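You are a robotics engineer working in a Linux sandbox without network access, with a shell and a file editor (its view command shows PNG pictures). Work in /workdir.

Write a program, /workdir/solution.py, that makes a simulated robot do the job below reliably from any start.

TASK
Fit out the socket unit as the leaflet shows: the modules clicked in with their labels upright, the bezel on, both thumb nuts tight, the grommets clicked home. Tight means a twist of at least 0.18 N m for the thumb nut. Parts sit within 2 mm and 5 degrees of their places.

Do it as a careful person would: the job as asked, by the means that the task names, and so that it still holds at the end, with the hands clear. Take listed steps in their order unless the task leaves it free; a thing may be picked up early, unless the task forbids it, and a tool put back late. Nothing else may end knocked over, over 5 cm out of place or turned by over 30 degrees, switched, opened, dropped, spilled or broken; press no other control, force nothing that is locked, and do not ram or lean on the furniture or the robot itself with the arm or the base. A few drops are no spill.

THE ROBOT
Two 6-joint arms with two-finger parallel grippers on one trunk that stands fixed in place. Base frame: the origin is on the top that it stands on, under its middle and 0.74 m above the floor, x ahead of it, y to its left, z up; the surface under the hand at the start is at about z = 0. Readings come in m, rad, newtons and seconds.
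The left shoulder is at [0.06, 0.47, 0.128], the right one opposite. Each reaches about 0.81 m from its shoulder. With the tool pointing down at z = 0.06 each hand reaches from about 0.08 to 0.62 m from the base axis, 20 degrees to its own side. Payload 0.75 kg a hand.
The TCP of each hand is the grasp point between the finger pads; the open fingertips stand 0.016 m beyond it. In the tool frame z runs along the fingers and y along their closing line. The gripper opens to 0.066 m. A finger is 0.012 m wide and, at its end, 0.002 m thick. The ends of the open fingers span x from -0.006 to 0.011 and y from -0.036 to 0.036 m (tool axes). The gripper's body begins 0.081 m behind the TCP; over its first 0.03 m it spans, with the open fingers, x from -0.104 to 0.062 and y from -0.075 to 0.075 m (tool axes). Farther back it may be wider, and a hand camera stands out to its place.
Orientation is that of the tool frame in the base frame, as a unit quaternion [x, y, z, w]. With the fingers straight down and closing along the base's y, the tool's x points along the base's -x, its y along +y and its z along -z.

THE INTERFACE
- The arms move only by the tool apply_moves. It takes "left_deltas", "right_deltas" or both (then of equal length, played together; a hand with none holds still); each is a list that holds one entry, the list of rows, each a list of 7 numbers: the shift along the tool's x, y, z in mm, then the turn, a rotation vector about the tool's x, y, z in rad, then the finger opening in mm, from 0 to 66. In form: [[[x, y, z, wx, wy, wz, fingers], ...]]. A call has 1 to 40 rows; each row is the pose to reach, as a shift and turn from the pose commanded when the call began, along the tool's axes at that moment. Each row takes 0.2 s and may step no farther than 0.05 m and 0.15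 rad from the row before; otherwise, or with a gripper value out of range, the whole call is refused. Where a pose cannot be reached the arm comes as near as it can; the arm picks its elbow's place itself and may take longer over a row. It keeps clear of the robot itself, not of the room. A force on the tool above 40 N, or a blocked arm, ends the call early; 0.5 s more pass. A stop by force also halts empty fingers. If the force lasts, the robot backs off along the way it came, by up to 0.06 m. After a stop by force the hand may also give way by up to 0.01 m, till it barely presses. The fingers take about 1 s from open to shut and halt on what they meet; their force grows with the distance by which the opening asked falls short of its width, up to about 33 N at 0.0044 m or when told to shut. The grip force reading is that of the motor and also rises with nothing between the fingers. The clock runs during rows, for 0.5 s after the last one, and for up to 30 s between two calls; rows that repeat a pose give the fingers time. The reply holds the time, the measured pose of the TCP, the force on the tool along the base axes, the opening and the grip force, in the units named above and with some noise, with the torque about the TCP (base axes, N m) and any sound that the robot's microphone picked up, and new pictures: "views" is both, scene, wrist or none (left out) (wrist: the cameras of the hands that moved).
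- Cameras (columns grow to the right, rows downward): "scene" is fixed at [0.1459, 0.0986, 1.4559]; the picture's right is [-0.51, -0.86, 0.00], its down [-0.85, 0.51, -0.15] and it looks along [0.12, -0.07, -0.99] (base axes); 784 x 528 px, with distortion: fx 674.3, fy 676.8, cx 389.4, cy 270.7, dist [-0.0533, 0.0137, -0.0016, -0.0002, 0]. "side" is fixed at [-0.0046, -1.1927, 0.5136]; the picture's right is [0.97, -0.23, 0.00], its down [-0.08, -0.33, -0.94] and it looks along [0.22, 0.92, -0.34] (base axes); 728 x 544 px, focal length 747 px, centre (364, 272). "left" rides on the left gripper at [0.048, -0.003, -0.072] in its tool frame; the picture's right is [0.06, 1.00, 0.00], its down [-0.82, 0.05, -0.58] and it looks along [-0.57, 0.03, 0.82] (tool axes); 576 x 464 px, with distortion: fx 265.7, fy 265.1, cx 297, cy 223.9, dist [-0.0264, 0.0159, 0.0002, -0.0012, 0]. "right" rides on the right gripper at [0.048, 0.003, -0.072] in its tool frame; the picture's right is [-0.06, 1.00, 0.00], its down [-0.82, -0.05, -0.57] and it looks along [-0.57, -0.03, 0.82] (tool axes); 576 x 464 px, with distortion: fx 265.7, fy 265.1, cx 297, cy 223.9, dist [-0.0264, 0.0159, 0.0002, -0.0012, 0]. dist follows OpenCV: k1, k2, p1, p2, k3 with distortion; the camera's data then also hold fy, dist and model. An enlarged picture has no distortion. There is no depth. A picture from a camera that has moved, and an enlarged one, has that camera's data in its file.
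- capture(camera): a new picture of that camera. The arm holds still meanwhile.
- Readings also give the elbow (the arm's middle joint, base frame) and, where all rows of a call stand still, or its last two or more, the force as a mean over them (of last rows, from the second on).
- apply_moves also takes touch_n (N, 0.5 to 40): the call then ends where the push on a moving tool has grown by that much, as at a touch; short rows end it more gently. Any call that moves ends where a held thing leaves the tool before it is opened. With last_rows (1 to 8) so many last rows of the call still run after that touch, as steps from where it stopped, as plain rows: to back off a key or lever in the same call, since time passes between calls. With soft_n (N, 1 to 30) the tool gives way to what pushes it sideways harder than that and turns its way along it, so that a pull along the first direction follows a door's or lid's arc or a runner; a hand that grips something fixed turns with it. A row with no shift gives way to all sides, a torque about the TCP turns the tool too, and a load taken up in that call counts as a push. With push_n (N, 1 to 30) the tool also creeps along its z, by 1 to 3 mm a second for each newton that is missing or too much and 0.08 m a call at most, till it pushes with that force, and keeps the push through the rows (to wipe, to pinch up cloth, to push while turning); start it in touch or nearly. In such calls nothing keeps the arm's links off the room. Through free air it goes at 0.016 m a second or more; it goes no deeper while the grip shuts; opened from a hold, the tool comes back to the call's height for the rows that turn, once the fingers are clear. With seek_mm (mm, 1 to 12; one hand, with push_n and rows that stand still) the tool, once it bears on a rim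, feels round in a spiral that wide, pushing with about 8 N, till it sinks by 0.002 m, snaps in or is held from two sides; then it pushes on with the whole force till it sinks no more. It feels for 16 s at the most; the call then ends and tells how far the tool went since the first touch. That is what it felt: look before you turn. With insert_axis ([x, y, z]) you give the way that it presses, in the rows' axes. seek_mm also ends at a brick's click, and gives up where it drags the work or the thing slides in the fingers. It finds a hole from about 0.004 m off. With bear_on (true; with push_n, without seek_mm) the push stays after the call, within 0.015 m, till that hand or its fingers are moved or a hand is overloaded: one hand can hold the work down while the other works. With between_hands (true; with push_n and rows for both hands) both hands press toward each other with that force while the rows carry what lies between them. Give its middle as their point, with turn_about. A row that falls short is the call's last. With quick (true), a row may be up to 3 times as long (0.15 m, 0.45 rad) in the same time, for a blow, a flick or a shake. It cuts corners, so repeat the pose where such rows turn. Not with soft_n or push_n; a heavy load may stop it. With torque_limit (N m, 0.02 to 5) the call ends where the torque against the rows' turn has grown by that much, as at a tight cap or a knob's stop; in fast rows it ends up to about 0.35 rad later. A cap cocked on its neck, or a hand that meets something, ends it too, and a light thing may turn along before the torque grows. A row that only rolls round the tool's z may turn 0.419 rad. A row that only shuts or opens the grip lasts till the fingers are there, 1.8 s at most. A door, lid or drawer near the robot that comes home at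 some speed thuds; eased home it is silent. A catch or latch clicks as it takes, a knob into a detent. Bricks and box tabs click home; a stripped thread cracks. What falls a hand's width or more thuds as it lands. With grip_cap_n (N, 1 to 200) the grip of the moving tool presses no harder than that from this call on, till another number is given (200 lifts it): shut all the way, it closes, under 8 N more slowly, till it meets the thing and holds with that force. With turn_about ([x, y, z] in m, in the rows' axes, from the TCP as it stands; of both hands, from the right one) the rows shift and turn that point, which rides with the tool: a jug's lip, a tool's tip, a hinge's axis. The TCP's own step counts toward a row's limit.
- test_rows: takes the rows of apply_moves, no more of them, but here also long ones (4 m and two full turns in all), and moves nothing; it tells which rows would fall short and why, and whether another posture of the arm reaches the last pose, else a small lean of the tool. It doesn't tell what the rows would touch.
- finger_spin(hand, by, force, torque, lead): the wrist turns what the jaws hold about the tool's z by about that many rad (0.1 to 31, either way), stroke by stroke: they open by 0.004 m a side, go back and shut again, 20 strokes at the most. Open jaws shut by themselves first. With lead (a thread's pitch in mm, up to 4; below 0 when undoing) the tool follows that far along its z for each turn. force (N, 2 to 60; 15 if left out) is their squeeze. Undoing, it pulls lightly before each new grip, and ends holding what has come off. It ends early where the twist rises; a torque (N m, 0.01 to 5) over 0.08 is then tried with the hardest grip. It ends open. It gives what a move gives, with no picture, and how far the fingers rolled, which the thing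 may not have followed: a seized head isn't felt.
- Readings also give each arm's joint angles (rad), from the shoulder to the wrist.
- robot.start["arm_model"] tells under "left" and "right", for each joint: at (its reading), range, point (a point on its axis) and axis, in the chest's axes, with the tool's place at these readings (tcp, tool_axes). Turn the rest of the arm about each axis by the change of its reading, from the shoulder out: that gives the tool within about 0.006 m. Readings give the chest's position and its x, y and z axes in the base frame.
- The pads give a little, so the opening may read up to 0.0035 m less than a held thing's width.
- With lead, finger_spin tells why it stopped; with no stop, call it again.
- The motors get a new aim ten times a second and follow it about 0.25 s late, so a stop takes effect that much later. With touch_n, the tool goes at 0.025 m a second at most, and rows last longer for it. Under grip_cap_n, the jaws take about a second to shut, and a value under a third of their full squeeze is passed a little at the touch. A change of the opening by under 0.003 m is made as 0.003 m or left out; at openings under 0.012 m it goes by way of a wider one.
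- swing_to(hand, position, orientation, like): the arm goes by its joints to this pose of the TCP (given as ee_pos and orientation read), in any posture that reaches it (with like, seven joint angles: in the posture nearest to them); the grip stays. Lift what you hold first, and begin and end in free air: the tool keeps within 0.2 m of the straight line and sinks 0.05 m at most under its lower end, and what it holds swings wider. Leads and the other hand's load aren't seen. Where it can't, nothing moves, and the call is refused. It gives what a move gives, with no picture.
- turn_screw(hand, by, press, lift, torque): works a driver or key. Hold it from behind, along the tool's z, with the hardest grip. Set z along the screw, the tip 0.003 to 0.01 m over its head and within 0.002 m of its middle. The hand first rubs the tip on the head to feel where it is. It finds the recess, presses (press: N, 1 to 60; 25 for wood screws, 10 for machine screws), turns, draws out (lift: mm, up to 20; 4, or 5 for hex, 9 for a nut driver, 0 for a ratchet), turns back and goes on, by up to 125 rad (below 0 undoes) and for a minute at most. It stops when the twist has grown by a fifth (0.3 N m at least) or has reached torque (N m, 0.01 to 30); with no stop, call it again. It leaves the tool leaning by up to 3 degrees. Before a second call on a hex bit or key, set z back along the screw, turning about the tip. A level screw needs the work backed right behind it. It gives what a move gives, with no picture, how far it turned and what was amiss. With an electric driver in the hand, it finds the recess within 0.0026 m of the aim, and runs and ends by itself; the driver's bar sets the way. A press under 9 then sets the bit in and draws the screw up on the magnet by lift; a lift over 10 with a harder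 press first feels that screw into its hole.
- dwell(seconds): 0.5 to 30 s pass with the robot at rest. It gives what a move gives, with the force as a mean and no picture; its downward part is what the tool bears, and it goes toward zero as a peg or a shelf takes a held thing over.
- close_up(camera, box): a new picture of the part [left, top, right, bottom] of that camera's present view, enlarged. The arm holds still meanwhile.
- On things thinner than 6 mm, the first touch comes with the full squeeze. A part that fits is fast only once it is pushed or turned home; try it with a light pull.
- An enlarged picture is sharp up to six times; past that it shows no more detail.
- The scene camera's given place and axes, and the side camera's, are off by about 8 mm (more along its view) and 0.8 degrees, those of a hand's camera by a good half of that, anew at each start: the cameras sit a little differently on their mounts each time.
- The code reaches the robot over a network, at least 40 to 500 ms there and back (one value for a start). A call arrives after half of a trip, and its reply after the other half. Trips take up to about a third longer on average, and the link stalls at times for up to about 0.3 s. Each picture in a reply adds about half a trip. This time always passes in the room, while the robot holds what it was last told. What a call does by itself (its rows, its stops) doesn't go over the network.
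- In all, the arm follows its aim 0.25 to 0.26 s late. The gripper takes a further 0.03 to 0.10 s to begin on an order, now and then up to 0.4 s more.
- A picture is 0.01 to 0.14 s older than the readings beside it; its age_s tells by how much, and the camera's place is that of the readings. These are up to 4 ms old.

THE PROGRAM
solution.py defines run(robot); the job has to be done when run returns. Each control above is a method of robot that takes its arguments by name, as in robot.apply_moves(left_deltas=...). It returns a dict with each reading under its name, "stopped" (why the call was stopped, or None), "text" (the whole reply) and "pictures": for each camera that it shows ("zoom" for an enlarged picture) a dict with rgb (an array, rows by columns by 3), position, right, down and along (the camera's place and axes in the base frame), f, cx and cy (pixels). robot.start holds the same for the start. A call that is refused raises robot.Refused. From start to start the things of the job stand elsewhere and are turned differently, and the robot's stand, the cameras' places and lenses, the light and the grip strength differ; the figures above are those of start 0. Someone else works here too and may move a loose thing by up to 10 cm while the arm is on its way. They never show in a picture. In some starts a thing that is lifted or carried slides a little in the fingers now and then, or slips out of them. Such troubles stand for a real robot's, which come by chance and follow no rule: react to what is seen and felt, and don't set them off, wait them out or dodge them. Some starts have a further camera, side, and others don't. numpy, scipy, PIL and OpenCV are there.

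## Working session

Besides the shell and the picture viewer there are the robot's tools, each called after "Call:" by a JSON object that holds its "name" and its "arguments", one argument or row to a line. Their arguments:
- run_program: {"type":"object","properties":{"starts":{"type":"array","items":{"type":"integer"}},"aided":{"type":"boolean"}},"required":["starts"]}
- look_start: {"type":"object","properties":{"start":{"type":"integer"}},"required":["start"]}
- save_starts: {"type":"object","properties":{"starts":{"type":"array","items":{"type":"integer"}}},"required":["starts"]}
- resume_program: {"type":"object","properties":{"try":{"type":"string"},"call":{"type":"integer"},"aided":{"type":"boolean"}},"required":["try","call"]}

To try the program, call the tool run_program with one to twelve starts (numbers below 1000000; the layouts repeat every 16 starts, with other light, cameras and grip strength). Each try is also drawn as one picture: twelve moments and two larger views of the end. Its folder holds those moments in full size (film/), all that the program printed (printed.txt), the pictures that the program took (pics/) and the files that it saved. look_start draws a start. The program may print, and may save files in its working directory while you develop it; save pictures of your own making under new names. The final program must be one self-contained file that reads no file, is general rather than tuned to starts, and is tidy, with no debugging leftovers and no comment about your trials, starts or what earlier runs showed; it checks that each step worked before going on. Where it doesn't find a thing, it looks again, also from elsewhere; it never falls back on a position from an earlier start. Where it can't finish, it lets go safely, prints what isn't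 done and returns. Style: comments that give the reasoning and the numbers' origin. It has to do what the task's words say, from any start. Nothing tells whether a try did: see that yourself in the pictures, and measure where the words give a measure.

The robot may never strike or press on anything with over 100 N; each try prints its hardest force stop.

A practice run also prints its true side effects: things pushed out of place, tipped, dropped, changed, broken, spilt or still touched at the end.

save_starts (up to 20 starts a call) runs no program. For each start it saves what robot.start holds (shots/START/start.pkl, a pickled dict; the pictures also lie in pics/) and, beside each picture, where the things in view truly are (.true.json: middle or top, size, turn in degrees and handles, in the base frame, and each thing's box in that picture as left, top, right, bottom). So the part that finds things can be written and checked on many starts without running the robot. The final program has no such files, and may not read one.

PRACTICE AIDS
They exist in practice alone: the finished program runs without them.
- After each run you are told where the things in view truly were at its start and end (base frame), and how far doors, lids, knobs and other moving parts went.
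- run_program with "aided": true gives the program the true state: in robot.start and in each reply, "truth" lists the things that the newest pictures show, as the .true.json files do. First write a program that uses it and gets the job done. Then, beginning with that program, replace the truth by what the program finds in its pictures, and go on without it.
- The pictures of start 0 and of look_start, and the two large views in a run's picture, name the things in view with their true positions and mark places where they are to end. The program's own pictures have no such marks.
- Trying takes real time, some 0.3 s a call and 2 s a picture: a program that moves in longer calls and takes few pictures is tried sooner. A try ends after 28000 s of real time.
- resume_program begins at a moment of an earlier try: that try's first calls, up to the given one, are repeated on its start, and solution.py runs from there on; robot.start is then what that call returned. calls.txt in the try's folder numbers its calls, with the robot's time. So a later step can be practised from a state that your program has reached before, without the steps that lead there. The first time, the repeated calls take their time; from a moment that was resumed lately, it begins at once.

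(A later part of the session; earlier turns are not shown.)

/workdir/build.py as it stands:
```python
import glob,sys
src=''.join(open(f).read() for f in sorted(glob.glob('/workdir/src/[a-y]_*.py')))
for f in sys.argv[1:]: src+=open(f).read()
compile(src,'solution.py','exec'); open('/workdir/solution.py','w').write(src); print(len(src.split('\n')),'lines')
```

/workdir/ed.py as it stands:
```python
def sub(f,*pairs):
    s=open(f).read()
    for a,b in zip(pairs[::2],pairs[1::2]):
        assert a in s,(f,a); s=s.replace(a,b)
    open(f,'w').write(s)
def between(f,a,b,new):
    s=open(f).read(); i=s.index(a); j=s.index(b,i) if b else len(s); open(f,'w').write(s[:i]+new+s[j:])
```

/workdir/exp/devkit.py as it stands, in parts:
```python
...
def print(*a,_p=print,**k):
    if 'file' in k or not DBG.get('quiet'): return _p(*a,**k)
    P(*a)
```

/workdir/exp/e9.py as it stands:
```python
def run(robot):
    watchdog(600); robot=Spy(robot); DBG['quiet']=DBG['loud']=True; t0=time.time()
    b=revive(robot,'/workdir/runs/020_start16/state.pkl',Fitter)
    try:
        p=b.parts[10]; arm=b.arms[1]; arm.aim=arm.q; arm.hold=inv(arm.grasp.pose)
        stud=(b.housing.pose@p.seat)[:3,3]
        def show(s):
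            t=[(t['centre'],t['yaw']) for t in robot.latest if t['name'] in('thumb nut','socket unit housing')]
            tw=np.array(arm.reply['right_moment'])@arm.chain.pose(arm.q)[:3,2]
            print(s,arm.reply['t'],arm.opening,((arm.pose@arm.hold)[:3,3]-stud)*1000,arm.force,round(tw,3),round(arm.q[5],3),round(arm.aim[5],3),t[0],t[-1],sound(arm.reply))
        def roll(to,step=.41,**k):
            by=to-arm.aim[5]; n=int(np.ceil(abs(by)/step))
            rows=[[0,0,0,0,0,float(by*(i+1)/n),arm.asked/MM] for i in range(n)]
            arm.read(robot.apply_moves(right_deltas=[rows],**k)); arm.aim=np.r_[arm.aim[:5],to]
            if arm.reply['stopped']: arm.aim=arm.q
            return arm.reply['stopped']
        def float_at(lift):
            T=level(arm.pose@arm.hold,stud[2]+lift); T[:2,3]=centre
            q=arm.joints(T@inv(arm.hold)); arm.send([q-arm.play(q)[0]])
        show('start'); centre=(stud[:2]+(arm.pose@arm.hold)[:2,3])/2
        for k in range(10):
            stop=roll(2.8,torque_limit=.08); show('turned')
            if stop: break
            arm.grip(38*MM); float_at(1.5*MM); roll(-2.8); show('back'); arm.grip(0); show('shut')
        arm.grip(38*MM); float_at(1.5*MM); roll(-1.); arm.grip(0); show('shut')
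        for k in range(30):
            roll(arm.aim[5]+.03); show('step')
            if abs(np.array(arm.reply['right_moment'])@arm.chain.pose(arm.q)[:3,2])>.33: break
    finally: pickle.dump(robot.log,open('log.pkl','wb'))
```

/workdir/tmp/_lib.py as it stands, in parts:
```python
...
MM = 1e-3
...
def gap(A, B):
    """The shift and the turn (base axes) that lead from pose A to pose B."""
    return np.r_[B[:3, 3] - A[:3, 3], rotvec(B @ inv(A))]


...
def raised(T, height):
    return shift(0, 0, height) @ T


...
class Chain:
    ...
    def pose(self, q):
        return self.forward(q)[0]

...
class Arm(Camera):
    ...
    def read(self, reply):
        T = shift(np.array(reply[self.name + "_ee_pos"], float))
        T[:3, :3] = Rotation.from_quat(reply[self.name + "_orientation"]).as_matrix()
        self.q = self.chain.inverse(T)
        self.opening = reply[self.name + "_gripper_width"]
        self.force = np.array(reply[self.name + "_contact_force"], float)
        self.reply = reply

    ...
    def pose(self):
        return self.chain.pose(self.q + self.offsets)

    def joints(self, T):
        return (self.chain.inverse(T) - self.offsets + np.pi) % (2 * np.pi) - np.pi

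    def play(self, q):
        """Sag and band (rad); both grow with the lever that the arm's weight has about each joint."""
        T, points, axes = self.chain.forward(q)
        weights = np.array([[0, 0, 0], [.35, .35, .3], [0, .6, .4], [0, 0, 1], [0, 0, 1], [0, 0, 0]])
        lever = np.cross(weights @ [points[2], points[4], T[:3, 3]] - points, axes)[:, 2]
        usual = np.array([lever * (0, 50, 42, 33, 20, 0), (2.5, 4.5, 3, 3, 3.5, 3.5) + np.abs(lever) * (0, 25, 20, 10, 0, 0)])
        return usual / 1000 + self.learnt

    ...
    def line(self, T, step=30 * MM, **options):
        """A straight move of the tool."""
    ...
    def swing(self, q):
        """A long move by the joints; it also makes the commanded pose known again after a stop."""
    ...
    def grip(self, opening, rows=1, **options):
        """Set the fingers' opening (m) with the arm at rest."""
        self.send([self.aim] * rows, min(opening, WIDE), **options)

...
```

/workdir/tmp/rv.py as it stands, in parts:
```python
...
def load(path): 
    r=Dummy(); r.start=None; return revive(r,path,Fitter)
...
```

Call:
{"name": "resume_program", "arguments": {
  "try": "024_start16",
  "call": 854,
  "aided": true
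}}

```text
start 16: the program ran to its end; ended at 1566 s after 66 calls; force stops 0; side effects: none; picture: runs/026_start16/film.png
truly, at the start (base frame, m): socket unit housing middle [0.206, -0.048, 0.033], turned 140.0 degrees; bezel middle [0.458, 0.002, 0.019], turned -80.0 degrees; mains socket module middle [0.275, 0.257, 0.02], turned -133.0 degrees; mains socket module middle [0.38, 0.399, 0.02], turned -103.0 degrees; switch module middle [0.354, 0.246, 0.02], turned 59.0 degrees; charging module middle [0.387, -0.336, 0.011], turned -89.0 degrees; laptop module middle [0.476, -0.189, 0.011], turned 85.0 degrees; video module middle [0.458, 0.206, 0.011], turned -99.0 degrees; network module middle [0.241, -0.355, 0.011], turned 166.0 degrees; network module middle [0.248, -0.265, 0.011], turned -1.0 degrees; audio module middle [0.463, -0.319, 0.011], turned -67.0 degrees; thumb nut middle [0.127, -0.274, 0.007], turned 79.0 degrees; cable grommet middle [0.527, 0.295, 0.014], turned -19.0 degrees; thumb nut middle [0.42, -0.388, 0.007], turned 173.0 degrees; cable grommet middle [0.294, 0.121, 0.014], turned 79.0 degrees; bezel rest middle [0.458, 0.002, 0.007], turned -80.0 degrees
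truly, at the end (base frame, m): socket unit housing middle [0.209, -0.048, 0.033], turned 141.0 degrees; bezel middle [0.209, -0.048, 0.05], turned 141.0 degrees; mains socket module middle [0.23, -0.095, 0.035], turned 141.0 degrees; mains socket module middle [0.194, -0.067, 0.035], turned 141.0 degrees; switch module middle [0.158, -0.038, 0.035], turned 141.0 degrees; charging module middle [0.268, -0.066, 0.035], turned -39.0 degrees; laptop module middle [0.25, -0.052, 0.035], turned -39.0 degrees; video module middle [0.232, -0.037, 0.035], turned -39.0 degrees; network module middle [0.215, -0.023, 0.035], turned -39.0 degrees; network module middle [0.197, -0.008, 0.035], turned -39.0 degrees; audio module middle [0.179, 0.006, 0.035], turned -39.0 degrees; thumb nut middle [0.127, -0.274, 0.007], turned 79.0 degrees; cable grommet middle [0.527, 0.295, 0.014], turned -19.0 degrees; thumb nut middle [0.306, -0.087, 0.062], turned -171.0 degrees; cable grommet middle [0.294, 0.121, 0.014], turned 79.0 degrees; bezel rest middle [0.458, 0.002, 0.007], turned -80.0 degrees
```

```bash
cd /workdir; cat runs/026_start16/out.txt | cut -c1-400
```

```text
start 1455.4 0.025 [ 0.66 -1.63  3.6 ] [3.9 5.8 5.3] 0.011 -2.22 -2.22 ([0.206, -0.048, 0.033], 140.0) ([0.303, -0.088, 0.067], -14.0) 
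turned 1461.1 0.025 [-0.41 -0.98  2.9 ] [ 1.2  0.6 -2.9] -0.043 2.79 2.8 ([0.206, -0.048, 0.033], 140.0) ([0.303, -0.089, 0.066], 59.0) 
back 1466.7 0.038 [1.17 1.01 4.91] [-1.7 -4.  -3.9] 0.025 -2.79 -2.8 ([0.206, -0.048, 0.033], 140.0) ([0.303, -0.089, 0.066], 59.0) 
shut 1467.8 0.0251 [2.54 0.19 5.11] [2.3 3.6 0.5] 0.061 -2.797 -2.8 ([0.206, -0.048, 0.033], 140.0) ([0.303, -0.089, 0.066], 60.0) 
turned 1474.2 0.025 [1.3  1.69 4.7 ] [-1.9 -3.7 -6.9] -0.032 2.792 2.8 ([0.207, -0.049, 0.033], 140.0) ([0.304, -0.089, 0.065], 101.0) 
back 1479.6 0.038 [1.03 1.03 6.24] [-1.1 -0.8 -0.8] -0.038 -2.8 -2.8 ([0.207, -0.049, 0.033], 140.0) ([0.304, -0.089, 0.065], 101.0) 
shut 1480.7 0.0251 [ 3.41 -0.2   6.22] [ 2.   2.2 -0.1] 0.031 -2.802 -2.8 ([0.207, -0.049, 0.033], 140.0) ([0.304, -0.089, 0.065], 104.0) 
turned 1486.6 0.0251 [2.35 1.98 5.94] [ 0.2  1.2 -1. ] -0.034 2.788 2.8 ([0.208, -0.049, 0.033], 141.0) ([0.305, -0.088, 0.064], 146.0) 
back 1492.4 0.0382 [1.94 0.66 7.42] [ 0.5  0.1 -1. ] 0.014 -2.79 -2.8 ([0.208, -0.049, 0.033], 141.0) ([0.305, -0.088, 0.064], 146.0) 
shut 1493.7 0.0252 [ 3.6  -0.3   7.52] [-0.2 -1.7 -1. ] -0.015 -2.8 -2.8 ([0.208, -0.049, 0.033], 141.0) ([0.305, -0.088, 0.064], 148.0) 
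turned 1499.2 0.025 [2.51 1.16 6.95] [ 0.  -1.2 -1. ] -0.017 2.792 2.8 ([0.208, -0.048, 0.033], 141.0) ([0.306, -0.087, 0.064], -168.0) 
back 1504.6 0.038 [2.39 2.32 8.58] [1.4 1.1 0.3] 0.022 -2.795 -2.8 ([0.208, -0.048, 0.033], 141.0) ([0.306, -0.087, 0.064], -168.0) 
shut 1505.9 0.0251 [3.96 0.6  8.65] [ 0.2  0.5 -0.1] 0.026 -2.795 -2.8 ([0.208, -0.048, 0.033], 141.0) ([0.306, -0.087, 0.064], -167.0) 
turned 1512.2 0.025 [2.73 1.68 8.12] [-1.4 -2.6 -0.5] -0.05 2.794 2.8 ([0.209, -0.048, 0.033], 141.0) ([0.306, -0.087, 0.063], -123.0) 
back 1517.7 0.038 [1.95 1.32 8.7 ] [ 1.6  2.9 -0.2] 0.024 -2.792 -2.8 ([0.209, -0.048, 0.033], 141.0) ([0.306, -0.087, 0.063], -123.0) 
shut 1519.0 0.0251 [3.74 0.39 8.88] [-1.3 -4.   0.3] 0.033 -2.796 -2.8 ([0.209, -0.048, 0.033], 141.0) ([0.306, -0.087, 0.063], -122.0) 
turned 1524.9 0.025 [3.06 0.79 8.46] [ 1.2  1.9 -0.4] -0.039 2.797 2.8 ([0.209, -0.048, 0.033], 141.0) ([0.306, -0.087, 0.062], -78.0) 
back 1530.4 0.038 [2.24 1.67 9.11] [2.2 4.1 1.6] -0.012 -2.8 -2.8 ([0.209, -0.048, 0.033], 141.0) ([0.306, -0.087, 0.062], -78.0) 
shut 1531.5 0.025 [3.74 0.62 8.88] [ 0.6 -0.8 -0.5] 0.056 -2.796 -2.8 ([0.209, -0.048, 0.033], 141.0) ([0.306, -0.087, 0.062], -73.0) 
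turned 1534.0 0.0 [ 1.81  2.39 10.74] [0.4 0.6 0.8] 0.01 -0.795 -0.795 ([0.209, -0.048, 0.033], 141.0) ([0.306, -0.087, 0.062], -171.0) stopped in row 6 (right hand): the held thing left the tool; the commanded pose is now the measured one
shut 1538.7 0.0 [ 1.97  2.11 10.87] [0.4 1.2 0.5] 0.049 -0.997 -1.0 ([0.209, -0.048, 0.033], 141.0) ([0.306, -0.087, 0.062], -171.0) 
step 1539.5 0.0 [ 2.6   1.87 10.73] [-1.9 -3.5  0.3] 0.016 -0.973 -0.97 ([0.209, -0.048, 0.033], 141.0) ([0.306, -0.087, 0.062], -171.0) 
step 1540.4 0.0 [ 2.36  1.58 11.27] [-3.5 -6.  -0.1] -0.037 -0.94 -0.94 ([0.209, -0.048, 0.033], 141.0) ([0.306, -0.087, 0.062], -171.0) 
step 1541.3 0.0 [ 2.67  1.25 11.35] [-1.  -2.1  0.4] -0.005 -0.91 -0.91 ([0.209, -0.048, 0.033], 141.0) ([0.306, -0.087, 0.062], -171.0) 
step 1542.2 0.0 [ 2.16  1.81 11.37] [-1.1 -1.8 -0.5] 0.021 -0.881 -0.88 ([0.209, -0.048, 0.033], 141.0) ([0.306, -0.087, 0.062], -171.0) 
step 1543.1 0.0 [ 2.68  1.58 11.44] [-1.7 -3.2 -0.6] 0.016 -0.853 -0.85 ([0.209, -0.048, 0.033], 141.0) ([0.306, -0.087, 0.062], -171.0) 
step 1544.0 0.0 [ 2.66  1.06 11.45] [-3.8 -7.2 -2.2] -0.041 -0.823 -0.82 ([0.209, -0.048, 0.033], 141.0) ([0.306, -0.087, 0.062], -171.0) 
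step 1544.8 0.0 [ 3.51  2.27 11.71] [1.1 1.6 1.4] -0.023 -0.796 -0.79 ([0.209, -0.048, 0.033], 141.0) ([0.306, -0.087, 0.062], -171.0) 
step 1545.8 0.0 [ 3.43  2.38 11.6 ] [ 0.4  0.5 -0.2] -0.027 -0.761 -0.76 ([0.209, -0.048, 0.033], 141.0) ([0.306, -0.087, 0.062], -171.0) 
step 1546.7 0.0 [ 3.22  2.39 11.61] [-0.9 -2.4 -1.2] -0.018 -0.736 -0.73 ([0.209, -0.048, 0.033], 141.0) ([0.306, -0.087, 0.062], -171.0) 
step 1547.8 0.0 [ 3.1   2.53 11.63] [-1.9 -2.5 -0.8] -0.036 -0.706 -0.7 ([0.209, -0.048, 0.033], 141.0) ([0.306, -0.087, 0.062], -171.0) 
step 1548.6 0.0 [ 3.1   2.51 11.63] [-1.6 -2.4 -0.7] -0.022 -0.677 -0.67 ([0.209, -0.048, 0.033], 141.0) ([0.306, -0.087, 0.062], -171.0) 
step 1549.5 0.0 [ 3.09  2.62 11.74] [-2.1 -2.4 -1.3] -0.056 -0.648 -0.64 ([0.209, -0.048, 0.033], 141.0) ([0.306, -0.087, 0.062], -171.0) 
step 1550.5 0.0 [ 2.98  2.63 11.75] [-1.7 -2.  -0.4] -0.047 -0.619 -0.61 ([0.209, -0.048, 0.033], 141.0) ([0.306, -0.087, 0.062], -171.0) 
step 1551.4 0.0 [ 2.99  2.72 11.74] [-1.8 -2.3 -1. ] -0.04 -0.588 -0.58 ([0.209, -0.048, 0.033], 141.0) ([0.306, -0.087, 0.062], -171.0) 
step 1552.2 0.0 [ 2.98  2.73 11.75] [-1.8 -3.1 -0.7] -0.037 -0.556 -0.55 ([0.209, -0.048, 0.033], 141.0) ([0.306, -0.087, 0.062], -171.0) 
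step 1553.2 0.0 [ 2.99  2.71 11.75] [-2.7 -3.6 -0.2] -0.024 -0.524 -0.52 ([0.209, -0.048, 0.033], 141.0) ([0.306, -0.087, 0.062], -171.0) 
step 1554.1 0.0 [ 2.49  2.85 11.75] [-0.8 -2.3 -0.4] -0.046 -0.501 -0.49 ([0.209, -0.048, 0.033], 141.0) ([0.306, -0.087, 0.062], -171.0) 
step 1555.0 0.0 [ 3.62  2.7  11.51] [3.1 6.6 2.1] 0.023 -0.463 -0.46 ([0.209, -0.048, 0.033], 141.0) ([0.306, -0.087, 0.062], -171.0) 
step 1555.8 0.0 [ 3.5   2.71 11.44] [0.5 0.  0.4] -0.032 -0.434 -0.43 ([0.209, -0.048, 0.033], 141.0) ([0.306, -0.087, 0.062], -171.0) 
step 1556.7 0.0 [ 3.29  2.83 11.45] [2.3 3.7 1.6] -0.075 -0.411 -0.4 ([0.209, -0.048, 0.033], 141.0) ([0.306, -0.087, 0.062], -171.0) 
step 1557.6 0.0 [ 3.2   2.71 11.34] [-0.2 -2.8 -0.4] -0.029 -0.379 -0.37 ([0.209, -0.048, 0.033], 141.0) ([0.306, -0.087, 0.062], -171.0) 
step 1558.4 0.0 [ 3.2   2.85 11.44] [-2.1 -1.   0.2] -0.004 -0.35 -0.34 ([0.209, -0.048, 0.033], 141.0) ([0.306, -0.087, 0.062], -171.0) 
step 1559.3 0.0 [ 2.88  2.96 11.56] [-1.1 -0.3  0.1] -0.043 -0.318 -0.31 ([0.209, -0.048, 0.033], 141.0) ([0.306, -0.087, 0.062], -171.0) 
step 1560.2 0.0 [ 2.88  2.97 11.47] [-0.8 -2.7 -1. ] -0.028 -0.286 -0.28 ([0.209, -0.048, 0.033], 141.0) ([0.306, -0.087, 0.062], -171.0) 
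step 1561.1 0.0 [ 3.43  2.92 11.21] [3. 6. 2.] 0.012 -0.256 -0.25 ([0.209, -0.048, 0.033], 141.0) ([0.306, -0.087, 0.062], -171.0) 
step 1562.0 0.0 [ 3.1   2.63 11.14] [-0.8 -0.4 -1.8] -0.033 -0.221 -0.22 ([0.209, -0.048, 0.033], 141.0) ([0.306, -0.087, 0.062], -171.0) 
step 1562.9 0.0 [ 2.68  2.43 11.15] [-1.4 -2.7 -1.6] -0.014 -0.201 -0.19 ([0.209, -0.048, 0.033], 141.0) ([0.306, -0.087, 0.062], -171.0) 
step 1563.8 0.0 [ 3.2   2.21 10.93] [2.3 4.  1.3] 0.011 -0.161 -0.16 ([0.209, -0.048, 0.033], 141.0) ([0.306, -0.087, 0.062], -171.0) 
step 1564.8 0.0 [ 3.08  2.23 10.85] [-2.3 -1.5 -0.5] -0.047 -0.143 -0.13 ([0.209, -0.048, 0.033], 141.0) ([0.306, -0.087, 0.062], -171.0) 
step 1565.6 0.0 [ 2.91  2.2  10.83] [-3.7 -6.  -1.7] -0.034 -0.107 -0.1 ([0.209, -0.048, 0.033], 141.0) ([0.306, -0.087, 0.062], -171.0) 
```

```bash
cd /workdir; python - <<'E'
exec(open('ed.py').read())
sub('exp/e9.py',"arm.aim=arm.q; arm.hold","arm.aim=arm.q-arm.play(arm.q)[0]; arm.hold")
sub('exp/e9.py',"if arm.reply['stopped']: arm.aim=arm.q","if arm.reply['stopped']: arm.aim=arm.q-arm.play(arm.q)[0]")
sub('exp/e9.py',"""        for k in range(30):
            roll(arm.aim[5]+.03); show('step')
            if abs(np.array(arm.reply['right_moment'])@arm.chain.pose(arm.q)[:3,2])>.33: break
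""","""        for k in range(14):
            roll(arm.aim[5]+.03); show('step')
            if abs(np.array(arm.reply['right_moment'])@arm.chain.pose(arm.q)[:3,2])>.33: break
        arm.grip(38*MM); arm.line(raised(arm.pose,.05)); goal=arm.joints(raised(arm.pose,.03)); arm.swing(goal); print('swing',gap(arm.chain.pose(goal+arm.offsets),arm.pose)*1000)
        arm.line(raised(arm.pose,.03),free=False); print('line',gap(raised(arm.chain.pose(goal+arm.offsets),.03),arm.pose)*1000)
""")
E
python build.py exp/devkit.py exp/e9.py
```

```text
1889 lines
```

Call:
{"name": "resume_program", "arguments": {
  "try": "024_start16",
  "call": 854,
  "aided": true
}}

```text
start 16: the program ran to its end; ended at 1553 s after 48 calls; force stops 0; side effects: none; picture: runs/027_start16/film.png
truly, at the start (base frame, m): socket unit housing middle [0.206, -0.048, 0.033], turned 140.0 degrees; bezel middle [0.458, 0.002, 0.019], turned -80.0 degrees; mains socket module middle [0.275, 0.257, 0.02], turned -133.0 degrees; mains socket module middle [0.38, 0.399, 0.02], turned -103.0 degrees; switch module middle [0.354, 0.246, 0.02], turned 59.0 degrees; charging module middle [0.387, -0.336, 0.011], turned -89.0 degrees; laptop module middle [0.476, -0.189, 0.011], turned 85.0 degrees; video module middle [0.458, 0.206, 0.011], turned -99.0 degrees; network module middle [0.241, -0.355, 0.011], turned 166.0 degrees; network module middle [0.248, -0.265, 0.011], turned -1.0 degrees; audio module middle [0.463, -0.319, 0.011], turned -67.0 degrees; thumb nut middle [0.127, -0.274, 0.007], turned 79.0 degrees; cable grommet middle [0.527, 0.295, 0.014], turned -19.0 degrees; thumb nut middle [0.42, -0.388, 0.007], turned 173.0 degrees; cable grommet middle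 [0.294, 0.121, 0.014], turned 79.0 degrees; bezel rest middle [0.458, 0.002, 0.007], turned -80.0 degrees
truly, at the end (base frame, m): socket unit housing middle [0.206, -0.049, 0.033], turned 140.0 degrees; bezel middle [0.207, -0.049, 0.05], turned 140.0 degrees; mains socket module middle [0.227, -0.096, 0.035], turned 140.0 degrees; mains socket module middle [0.191, -0.067, 0.035], turned 140.0 degrees; switch module middle [0.156, -0.037, 0.035], turned 140.0 degrees; charging module middle [0.265, -0.067, 0.035], turned -40.0 degrees; laptop module middle [0.248, -0.053, 0.035], turned -40.0 degrees; video module middle [0.23, -0.038, 0.035], turned -40.0 degrees; network module middle [0.212, -0.023, 0.035], turned -40.0 degrees; network module middle [0.195, -0.008, 0.035], turned -40.0 degrees; audio module middle [0.177, 0.006, 0.035], turned -40.0 degrees; thumb nut middle [0.127, -0.274, 0.007], turned 79.0 degrees; cable grommet middle [0.527, 0.295, 0.014], turned -19.0 degrees; thumb nut middle [0.303, -0.089, 0.061], turned -31.0 degrees; cable grommet middle [0.294, 0.121, 0.014], turned 79.0 degrees; bezel rest middle [0.458, 0.002, 0.007], turned -80.0 degrees
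```

```bash
cd /workdir; cat runs/027_start16/out.txt | cut -c1-400
```

```text
start 1455.4 0.025 [ 0.66 -1.63  3.6 ] [3.9 5.8 5.3] 0.011 -2.22 -2.219 ([0.206, -0.048, 0.033], 140.0) ([0.303, -0.088, 0.067], -14.0) 
turned 1460.3 0.025 [-0.41 -0.98  2.8 ] [ 2.   0.6 -3.9] -0.058 2.79 2.8 ([0.206, -0.049, 0.033], 140.0) ([0.303, -0.089, 0.066], 59.0) 
back 1465.8 0.038 [-0.26 -1.34  2.84] [-1.9 -4.1  1. ] -0.017 -2.796 -2.8 ([0.206, -0.049, 0.033], 140.0) ([0.303, -0.089, 0.066], 59.0) 
shut 1467.0 0.0252 [ 0.23 -1.61  2.74] [-1.4 -3.5  0.9] -0.021 -2.798 -2.8 ([0.206, -0.049, 0.033], 140.0) ([0.303, -0.089, 0.066], 60.0) 
turned 1473.1 0.0251 [-0.14 -1.36  1.93] [-4.4 -6.2  0.2] -0.019 2.793 2.8 ([0.206, -0.049, 0.033], 140.0) ([0.303, -0.089, 0.065], 101.0) 
back 1478.5 0.0382 [ 0.38 -0.76  2.12] [-0.6 -0.6  0.6] 0.006 -2.795 -2.8 ([0.206, -0.049, 0.033], 140.0) ([0.303, -0.089, 0.065], 101.0) 
shut 1479.6 0.0254 [ 0.76 -1.33  2.32] [ 0.  -0.1 -0.1] -0.013 -2.798 -2.8 ([0.206, -0.049, 0.033], 140.0) ([0.303, -0.089, 0.065], 102.0) 
turned 1485.1 0.0251 [ 0.01 -0.18  1.21] [-1.3 -2.8  0.1] 0.024 2.793 2.8 ([0.206, -0.049, 0.033], 140.0) ([0.303, -0.089, 0.064], 145.0) 
back 1490.5 0.0382 [-0.58 -0.92  1.29] [-1.9 -1.5 -0.8] -0.014 -2.799 -2.8 ([0.206, -0.049, 0.033], 140.0) ([0.303, -0.089, 0.064], 145.0) 
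shut 1491.8 0.0254 [ 0.44 -1.76  1.44] [2.2 2.5 1.6] 0.019 -2.796 -2.8 ([0.206, -0.049, 0.033], 140.0) ([0.303, -0.089, 0.064], 147.0) 
turned 1497.7 0.0251 [-0.02 -0.87  0.73] [0.9 1.7 0.9] 0.007 2.793 2.8 ([0.206, -0.048, 0.033], 140.0) ([0.303, -0.089, 0.064], -170.0) 
back 1503.1 0.0382 [-0.43 -1.46  0.73] [ 0.   0.7 -0.1] -0.069 -2.794 -2.8 ([0.206, -0.048, 0.033], 140.0) ([0.303, -0.089, 0.064], -170.0) 
shut 1504.5 0.0257 [ 0.06 -1.76  0.73] [2.4 2.2 0. ] 0.023 -2.797 -2.8 ([0.206, -0.048, 0.033], 140.0) ([0.303, -0.089, 0.064], -169.0) 
turned 1510.0 0.0251 [-0.21 -1.17  0.12] [-0.4 -0.5  1.1] -0.043 2.788 2.8 ([0.206, -0.048, 0.033], 140.0) ([0.303, -0.089, 0.063], -124.0) 
back 1515.4 0.0382 [-0.25 -1.23  0.36] [-1.8 -0.3 -1.5] -0.005 -2.8 -2.8 ([0.206, -0.048, 0.033], 140.0) ([0.303, -0.089, 0.063], -124.0) 
shut 1516.5 0.0256 [ 0.36 -1.46  0.53] [ 0.5  1.7 -1. ] -0.02 -2.8 -2.8 ([0.206, -0.048, 0.033], 140.0) ([0.303, -0.089, 0.063], -123.0) 
turned 1522.4 0.0251 [-0.1  -0.67 -0.28] [0.8 0.9 0.7] 0.023 2.787 2.8 ([0.206, -0.049, 0.033], 140.0) ([0.303, -0.089, 0.062], -79.0) 
back 1527.9 0.0382 [-0.11 -0.65  0.04] [ 0.  -0.3 -1.4] 0.045 -2.788 -2.8 ([0.206, -0.049, 0.033], 140.0) ([0.303, -0.089, 0.062], -80.0) 
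shut 1529.0 0.0256 [ 0.54 -1.33  0.06] [ 0.1 -1.8  1.4] -0.013 -2.8 -2.8 ([0.206, -0.049, 0.033], 140.0) ([0.303, -0.089, 0.062], -79.0) 
turned 1534.7 0.025 [-0.52 -0.75 -0.55] [-1.1  0.6  1.7] 0.152 2.591 2.591 ([0.206, -0.049, 0.033], 140.0) ([0.303, -0.089, 0.061], -20.0) stopped in row 14 (right hand): the torque grew by the amount asked; the commanded pose is now the measured one
shut 1540.5 0.0269 [-0.67 -1.92  0.28] [-3.  -5.8  0.3] 0.035 -1.022 -1.0 ([0.206, -0.049, 0.033], 140.0) ([0.303, -0.089, 0.061], -20.0) 
step 1541.3 0.0269 [-0.67 -1.92  0.28] [-1.7 -3.8  0.1] -0.18 -1.019 -0.97 ([0.206, -0.049, 0.033], 140.0) ([0.303, -0.089, 0.061], -20.0) 
step 1542.2 0.0269 [-0.66 -1.93  0.26] [1.4 2.1 2. ] -0.211 -0.987 -0.94 ([0.206, -0.049, 0.033], 140.0) ([0.303, -0.089, 0.061], -22.0) 
step 1543.2 0.0269 [-0.64 -1.93  0.25] [-0.9 -1.9  0. ] -0.228 -0.958 -0.91 ([0.206, -0.049, 0.033], 140.0) ([0.303, -0.089, 0.061], -24.0) 
step 1544.0 0.0269 [-0.66 -1.91  0.26] [-0.4 -2.3  0.4] -0.251 -0.931 -0.88 ([0.206, -0.049, 0.033], 140.0) ([0.303, -0.089, 0.061], -25.0) 
step 1545.0 0.0269 [-0.66 -1.92  0.26] [-0.9 -3.2 -0.2] -0.297 -0.9 -0.85 ([0.206, -0.049, 0.033], 140.0) ([0.303, -0.089, 0.061], -27.0) 
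step 1545.9 0.0269 [-0.64 -1.93  0.25] [-2.8 -6.1 -0.5] -0.323 -0.878 -0.82 ([0.206, -0.049, 0.033], 140.0) ([0.303, -0.089, 0.061], -28.0) 
step 1546.8 0.0269 [-0.66 -1.91  0.26] [-1.2 -3.   0.1] -0.3 -0.852 -0.79 ([0.206, -0.049, 0.033], 140.0) ([0.303, -0.089, 0.061], -30.0) 
step 1547.8 0.0269 [-0.66 -1.92  0.26] [-0.9 -1.8 -0.3] -0.371 -0.824 -0.76 ([0.206, -0.049, 0.033], 140.0) ([0.303, -0.089, 0.061], -31.0) 
swing [ 0.51  0.95 -6.41 -7.16  4.05 -0.95]
line [ 1.25  1.64 -6.15 -2.27  0.71 -4.12]
```

```bash
cd /workdir; python - <<'E'
import pickle,numpy as np
np.set_printoptions(precision=4,suppress=True,linewidth=200)
L=pickle.load(open('runs/027_start16/log.pkl','rb'))
for n,k,r,dt in L[-5:]:
    print(n,np.array(k['right_deltas'][0])[-1] if n=='apply_moves' else k,r['right_ee_pos'],r['right_joint angles'],r['right_contact_force'])
E
grep -n "swing" src/*.py; cat tmp/rv.py
```

```text
apply_moves [0.   0.   0.   0.   0.   0.03 0.  ] [0.3005, -0.0806, 0.0737] [1.037, 0.396, 0.0, 1.546, -0.049, 1.162, -0.827] [-0.9, -1.8, -0.3]
apply_moves [ 0.  0.  0.  0.  0.  0. 38.] [0.3006, -0.0805, 0.0737] [1.037, 0.396, 0.0, 1.546, -0.049, 1.162, -0.784] [0.0, -1.1, -0.2]
apply_moves [ -0.5022  -3.9013 -56.9377   0.013   -0.0037  -0.024   38.    ] [0.3009, -0.0804, 0.1217] [1.037, 0.353, 0.0, 1.449, -0.047, 1.311, -0.806] [-0.3, 0.3, -5.8]
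swing_to {'hand': 'right', 'position': [0.30309429765753343, -0.07760289138764245, 0.16469821436669596], 'orientation': [0.7950263830194704, -0.6052149674858185, 0.0192815627683603, -0.035722748653034445], 'like': [1.036323331660484, 0.3142447065865073, 0.0, 1.35914510165824, -0.04723734641275427, 1.4018283490617056, -0.797543964152161]} [0.3016, -0.0794, 0.1452] [1.037, 0.346, 0.0, 1.377, -0.047, 1.393, -0.805] [0.1, 0.7, -6.3]
apply_moves [ -0.0438  -2.1007 -29.9259   0.0047  -0.0034   0.005   38.    ] [0.3025, -0.0786, 0.1755] [1.037, 0.335, 0.0, 1.293, -0.049, 1.484, -0.801] [0.4, 0.7, -4.7]
src/d_arm.py:103:                self.swing(self.q)
src/d_arm.py:159:    def swing(self, q):
src/d_arm.py:165:        self.read(self.robot.swing_to(hand=self.name, position=T[:3, 3].tolist(),
src/g_bench.py:223:            arm.swing(self.parking(arm))
exec(open('dev.py').read()); exec(open('exp/devkit.py').read().split('DBG=dict')[0])
class Dummy: pass
def load(path): 
    r=Dummy(); r.start=None; return revive(r,path,Fitter)
def picture(run,n):
    f=glob.glob('%s/pics/%03d_*.png'%(run,n))[0]; d=json.load(open(f[:-4]+'.json')); d['rgb']=cv2.imread(f)[...,::-1].copy(); return d
```

```bash
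cd /workdir; ls runs/*/log.pkl; cat > tmp/s1.py <<'E'
exec(open('tmp/rv.py').read())
b=load('runs/020_start16/state.pkl'); arm=b.arms[1]
np.set_printoptions(precision=1,suppress=True,linewidth=200)
print('learnt',arm.learnt*1000)
for f in sorted(glob.glob('runs/*/log.pkl')):
  L=pickle.load(open(f,'rb'))
  for e in L:
    n,k,r=e[:3]
    if n=='swing_to':
        a=b.arms[k['hand']=='right']; a.read(r); aim=np.delete(k['like'],2)*a.chain.sense
        print(f,k['hand'],'q-aim',(a.q-aim)*1000,'sag,band',*(a.play(a.q)-a.learnt)*1000, a.force)
E
timeout 100 python tmp/s1.py
```

```text
runs/003_start3/log.pkl
runs/004_start3/log.pkl
runs/004_start9/log.pkl
runs/005_start9/log.pkl
runs/007_start16/log.pkl
runs/007_start20/log.pkl
runs/011_start16/log.pkl
runs/013_start16/log.pkl
runs/014_start16/log.pkl
runs/016_start16/log.pkl
runs/017_start16/log.pkl
runs/018_start16/log.pkl
runs/019_start16/log.pkl
runs/020_start16/log.pkl
runs/021_start16/log.pkl
runs/022_start16/log.pkl
runs/023_start16/log.pkl
runs/024_start16/log.pkl
runs/025_start16/log.pkl
runs/026_start16/log.pkl
runs/027_start16/log.pkl
learnt [[ 0.7 -1.8 -3.5 -0.6  3.1 -0.4]
 [ 0.8 -0.2 -1.6 -2.2 -0.2 -0.4]]Traceback (most recent call last):
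  File "/workdir/tmp/s1.py", line 8, in <module>
    n,k,r=e[:3]
          ~^^^^
KeyError: slice(None, 3, None)
```

```bash
cd /workdir; sed -i 's/    n,k,r=e\[:3\]/    if not isinstance(e,tuple): break\n    n,k,r=e[:3]/' tmp/s1.py; timeout 100 python tmp/s1.py
```

```text
learnt [[ 0.7 -1.8 -3.5 -0.6  3.1 -0.4]
 [ 0.8 -0.2 -1.6 -2.2 -0.2 -0.4]]
runs/007_start16/log.pkl left q-aim [ 4.7  8.6 -0.4 -4.2 -5.3  5. ] sag,band [ 0.   2.5 11.5  0.   0.1  0. ] [2.5 5.8 8.5 3.  3.5 3.5] [3.9 0.1 5.3]
runs/007_start16/log.pkl right q-aim [-0.2 13.6 -6.1  0.6  1.9  0. ] sag,band [ 0.   2.6 11.5 -0.   0.   0. ] [2.5 5.8 8.5 3.  3.5 3.5] [3.9 1.1 4.4]
runs/007_start20/log.pkl left q-aim [ 0.7  8.  -2.6  0.5 -3.9 -1.1] sag,band [ 0.   2.5 11.5 -0.   0.1  0. ] [2.5 5.8 8.5 3.  3.5 3.5] [ 4.  -1.1  5.2]
runs/007_start20/log.pkl right q-aim [ 1.9  9.8 -1.8  4.4 -3.1 -0.2] sag,band [ 0.   2.5 11.5 -0.   0.1  0. ] [2.5 5.8 8.5 3.  3.5 3.5] [4.2 1.3 4.2]
runs/027_start16/log.pkl right q-aim [ 1.  29.7 19.2 -0.6 -7.2 -6.3] sag,band [ 0.  17.6 12.5  0.3  0.1  0. ] [ 2.5 13.3  9.   3.1  3.5  3.5] [ 0.1  0.7 -6.3]
```

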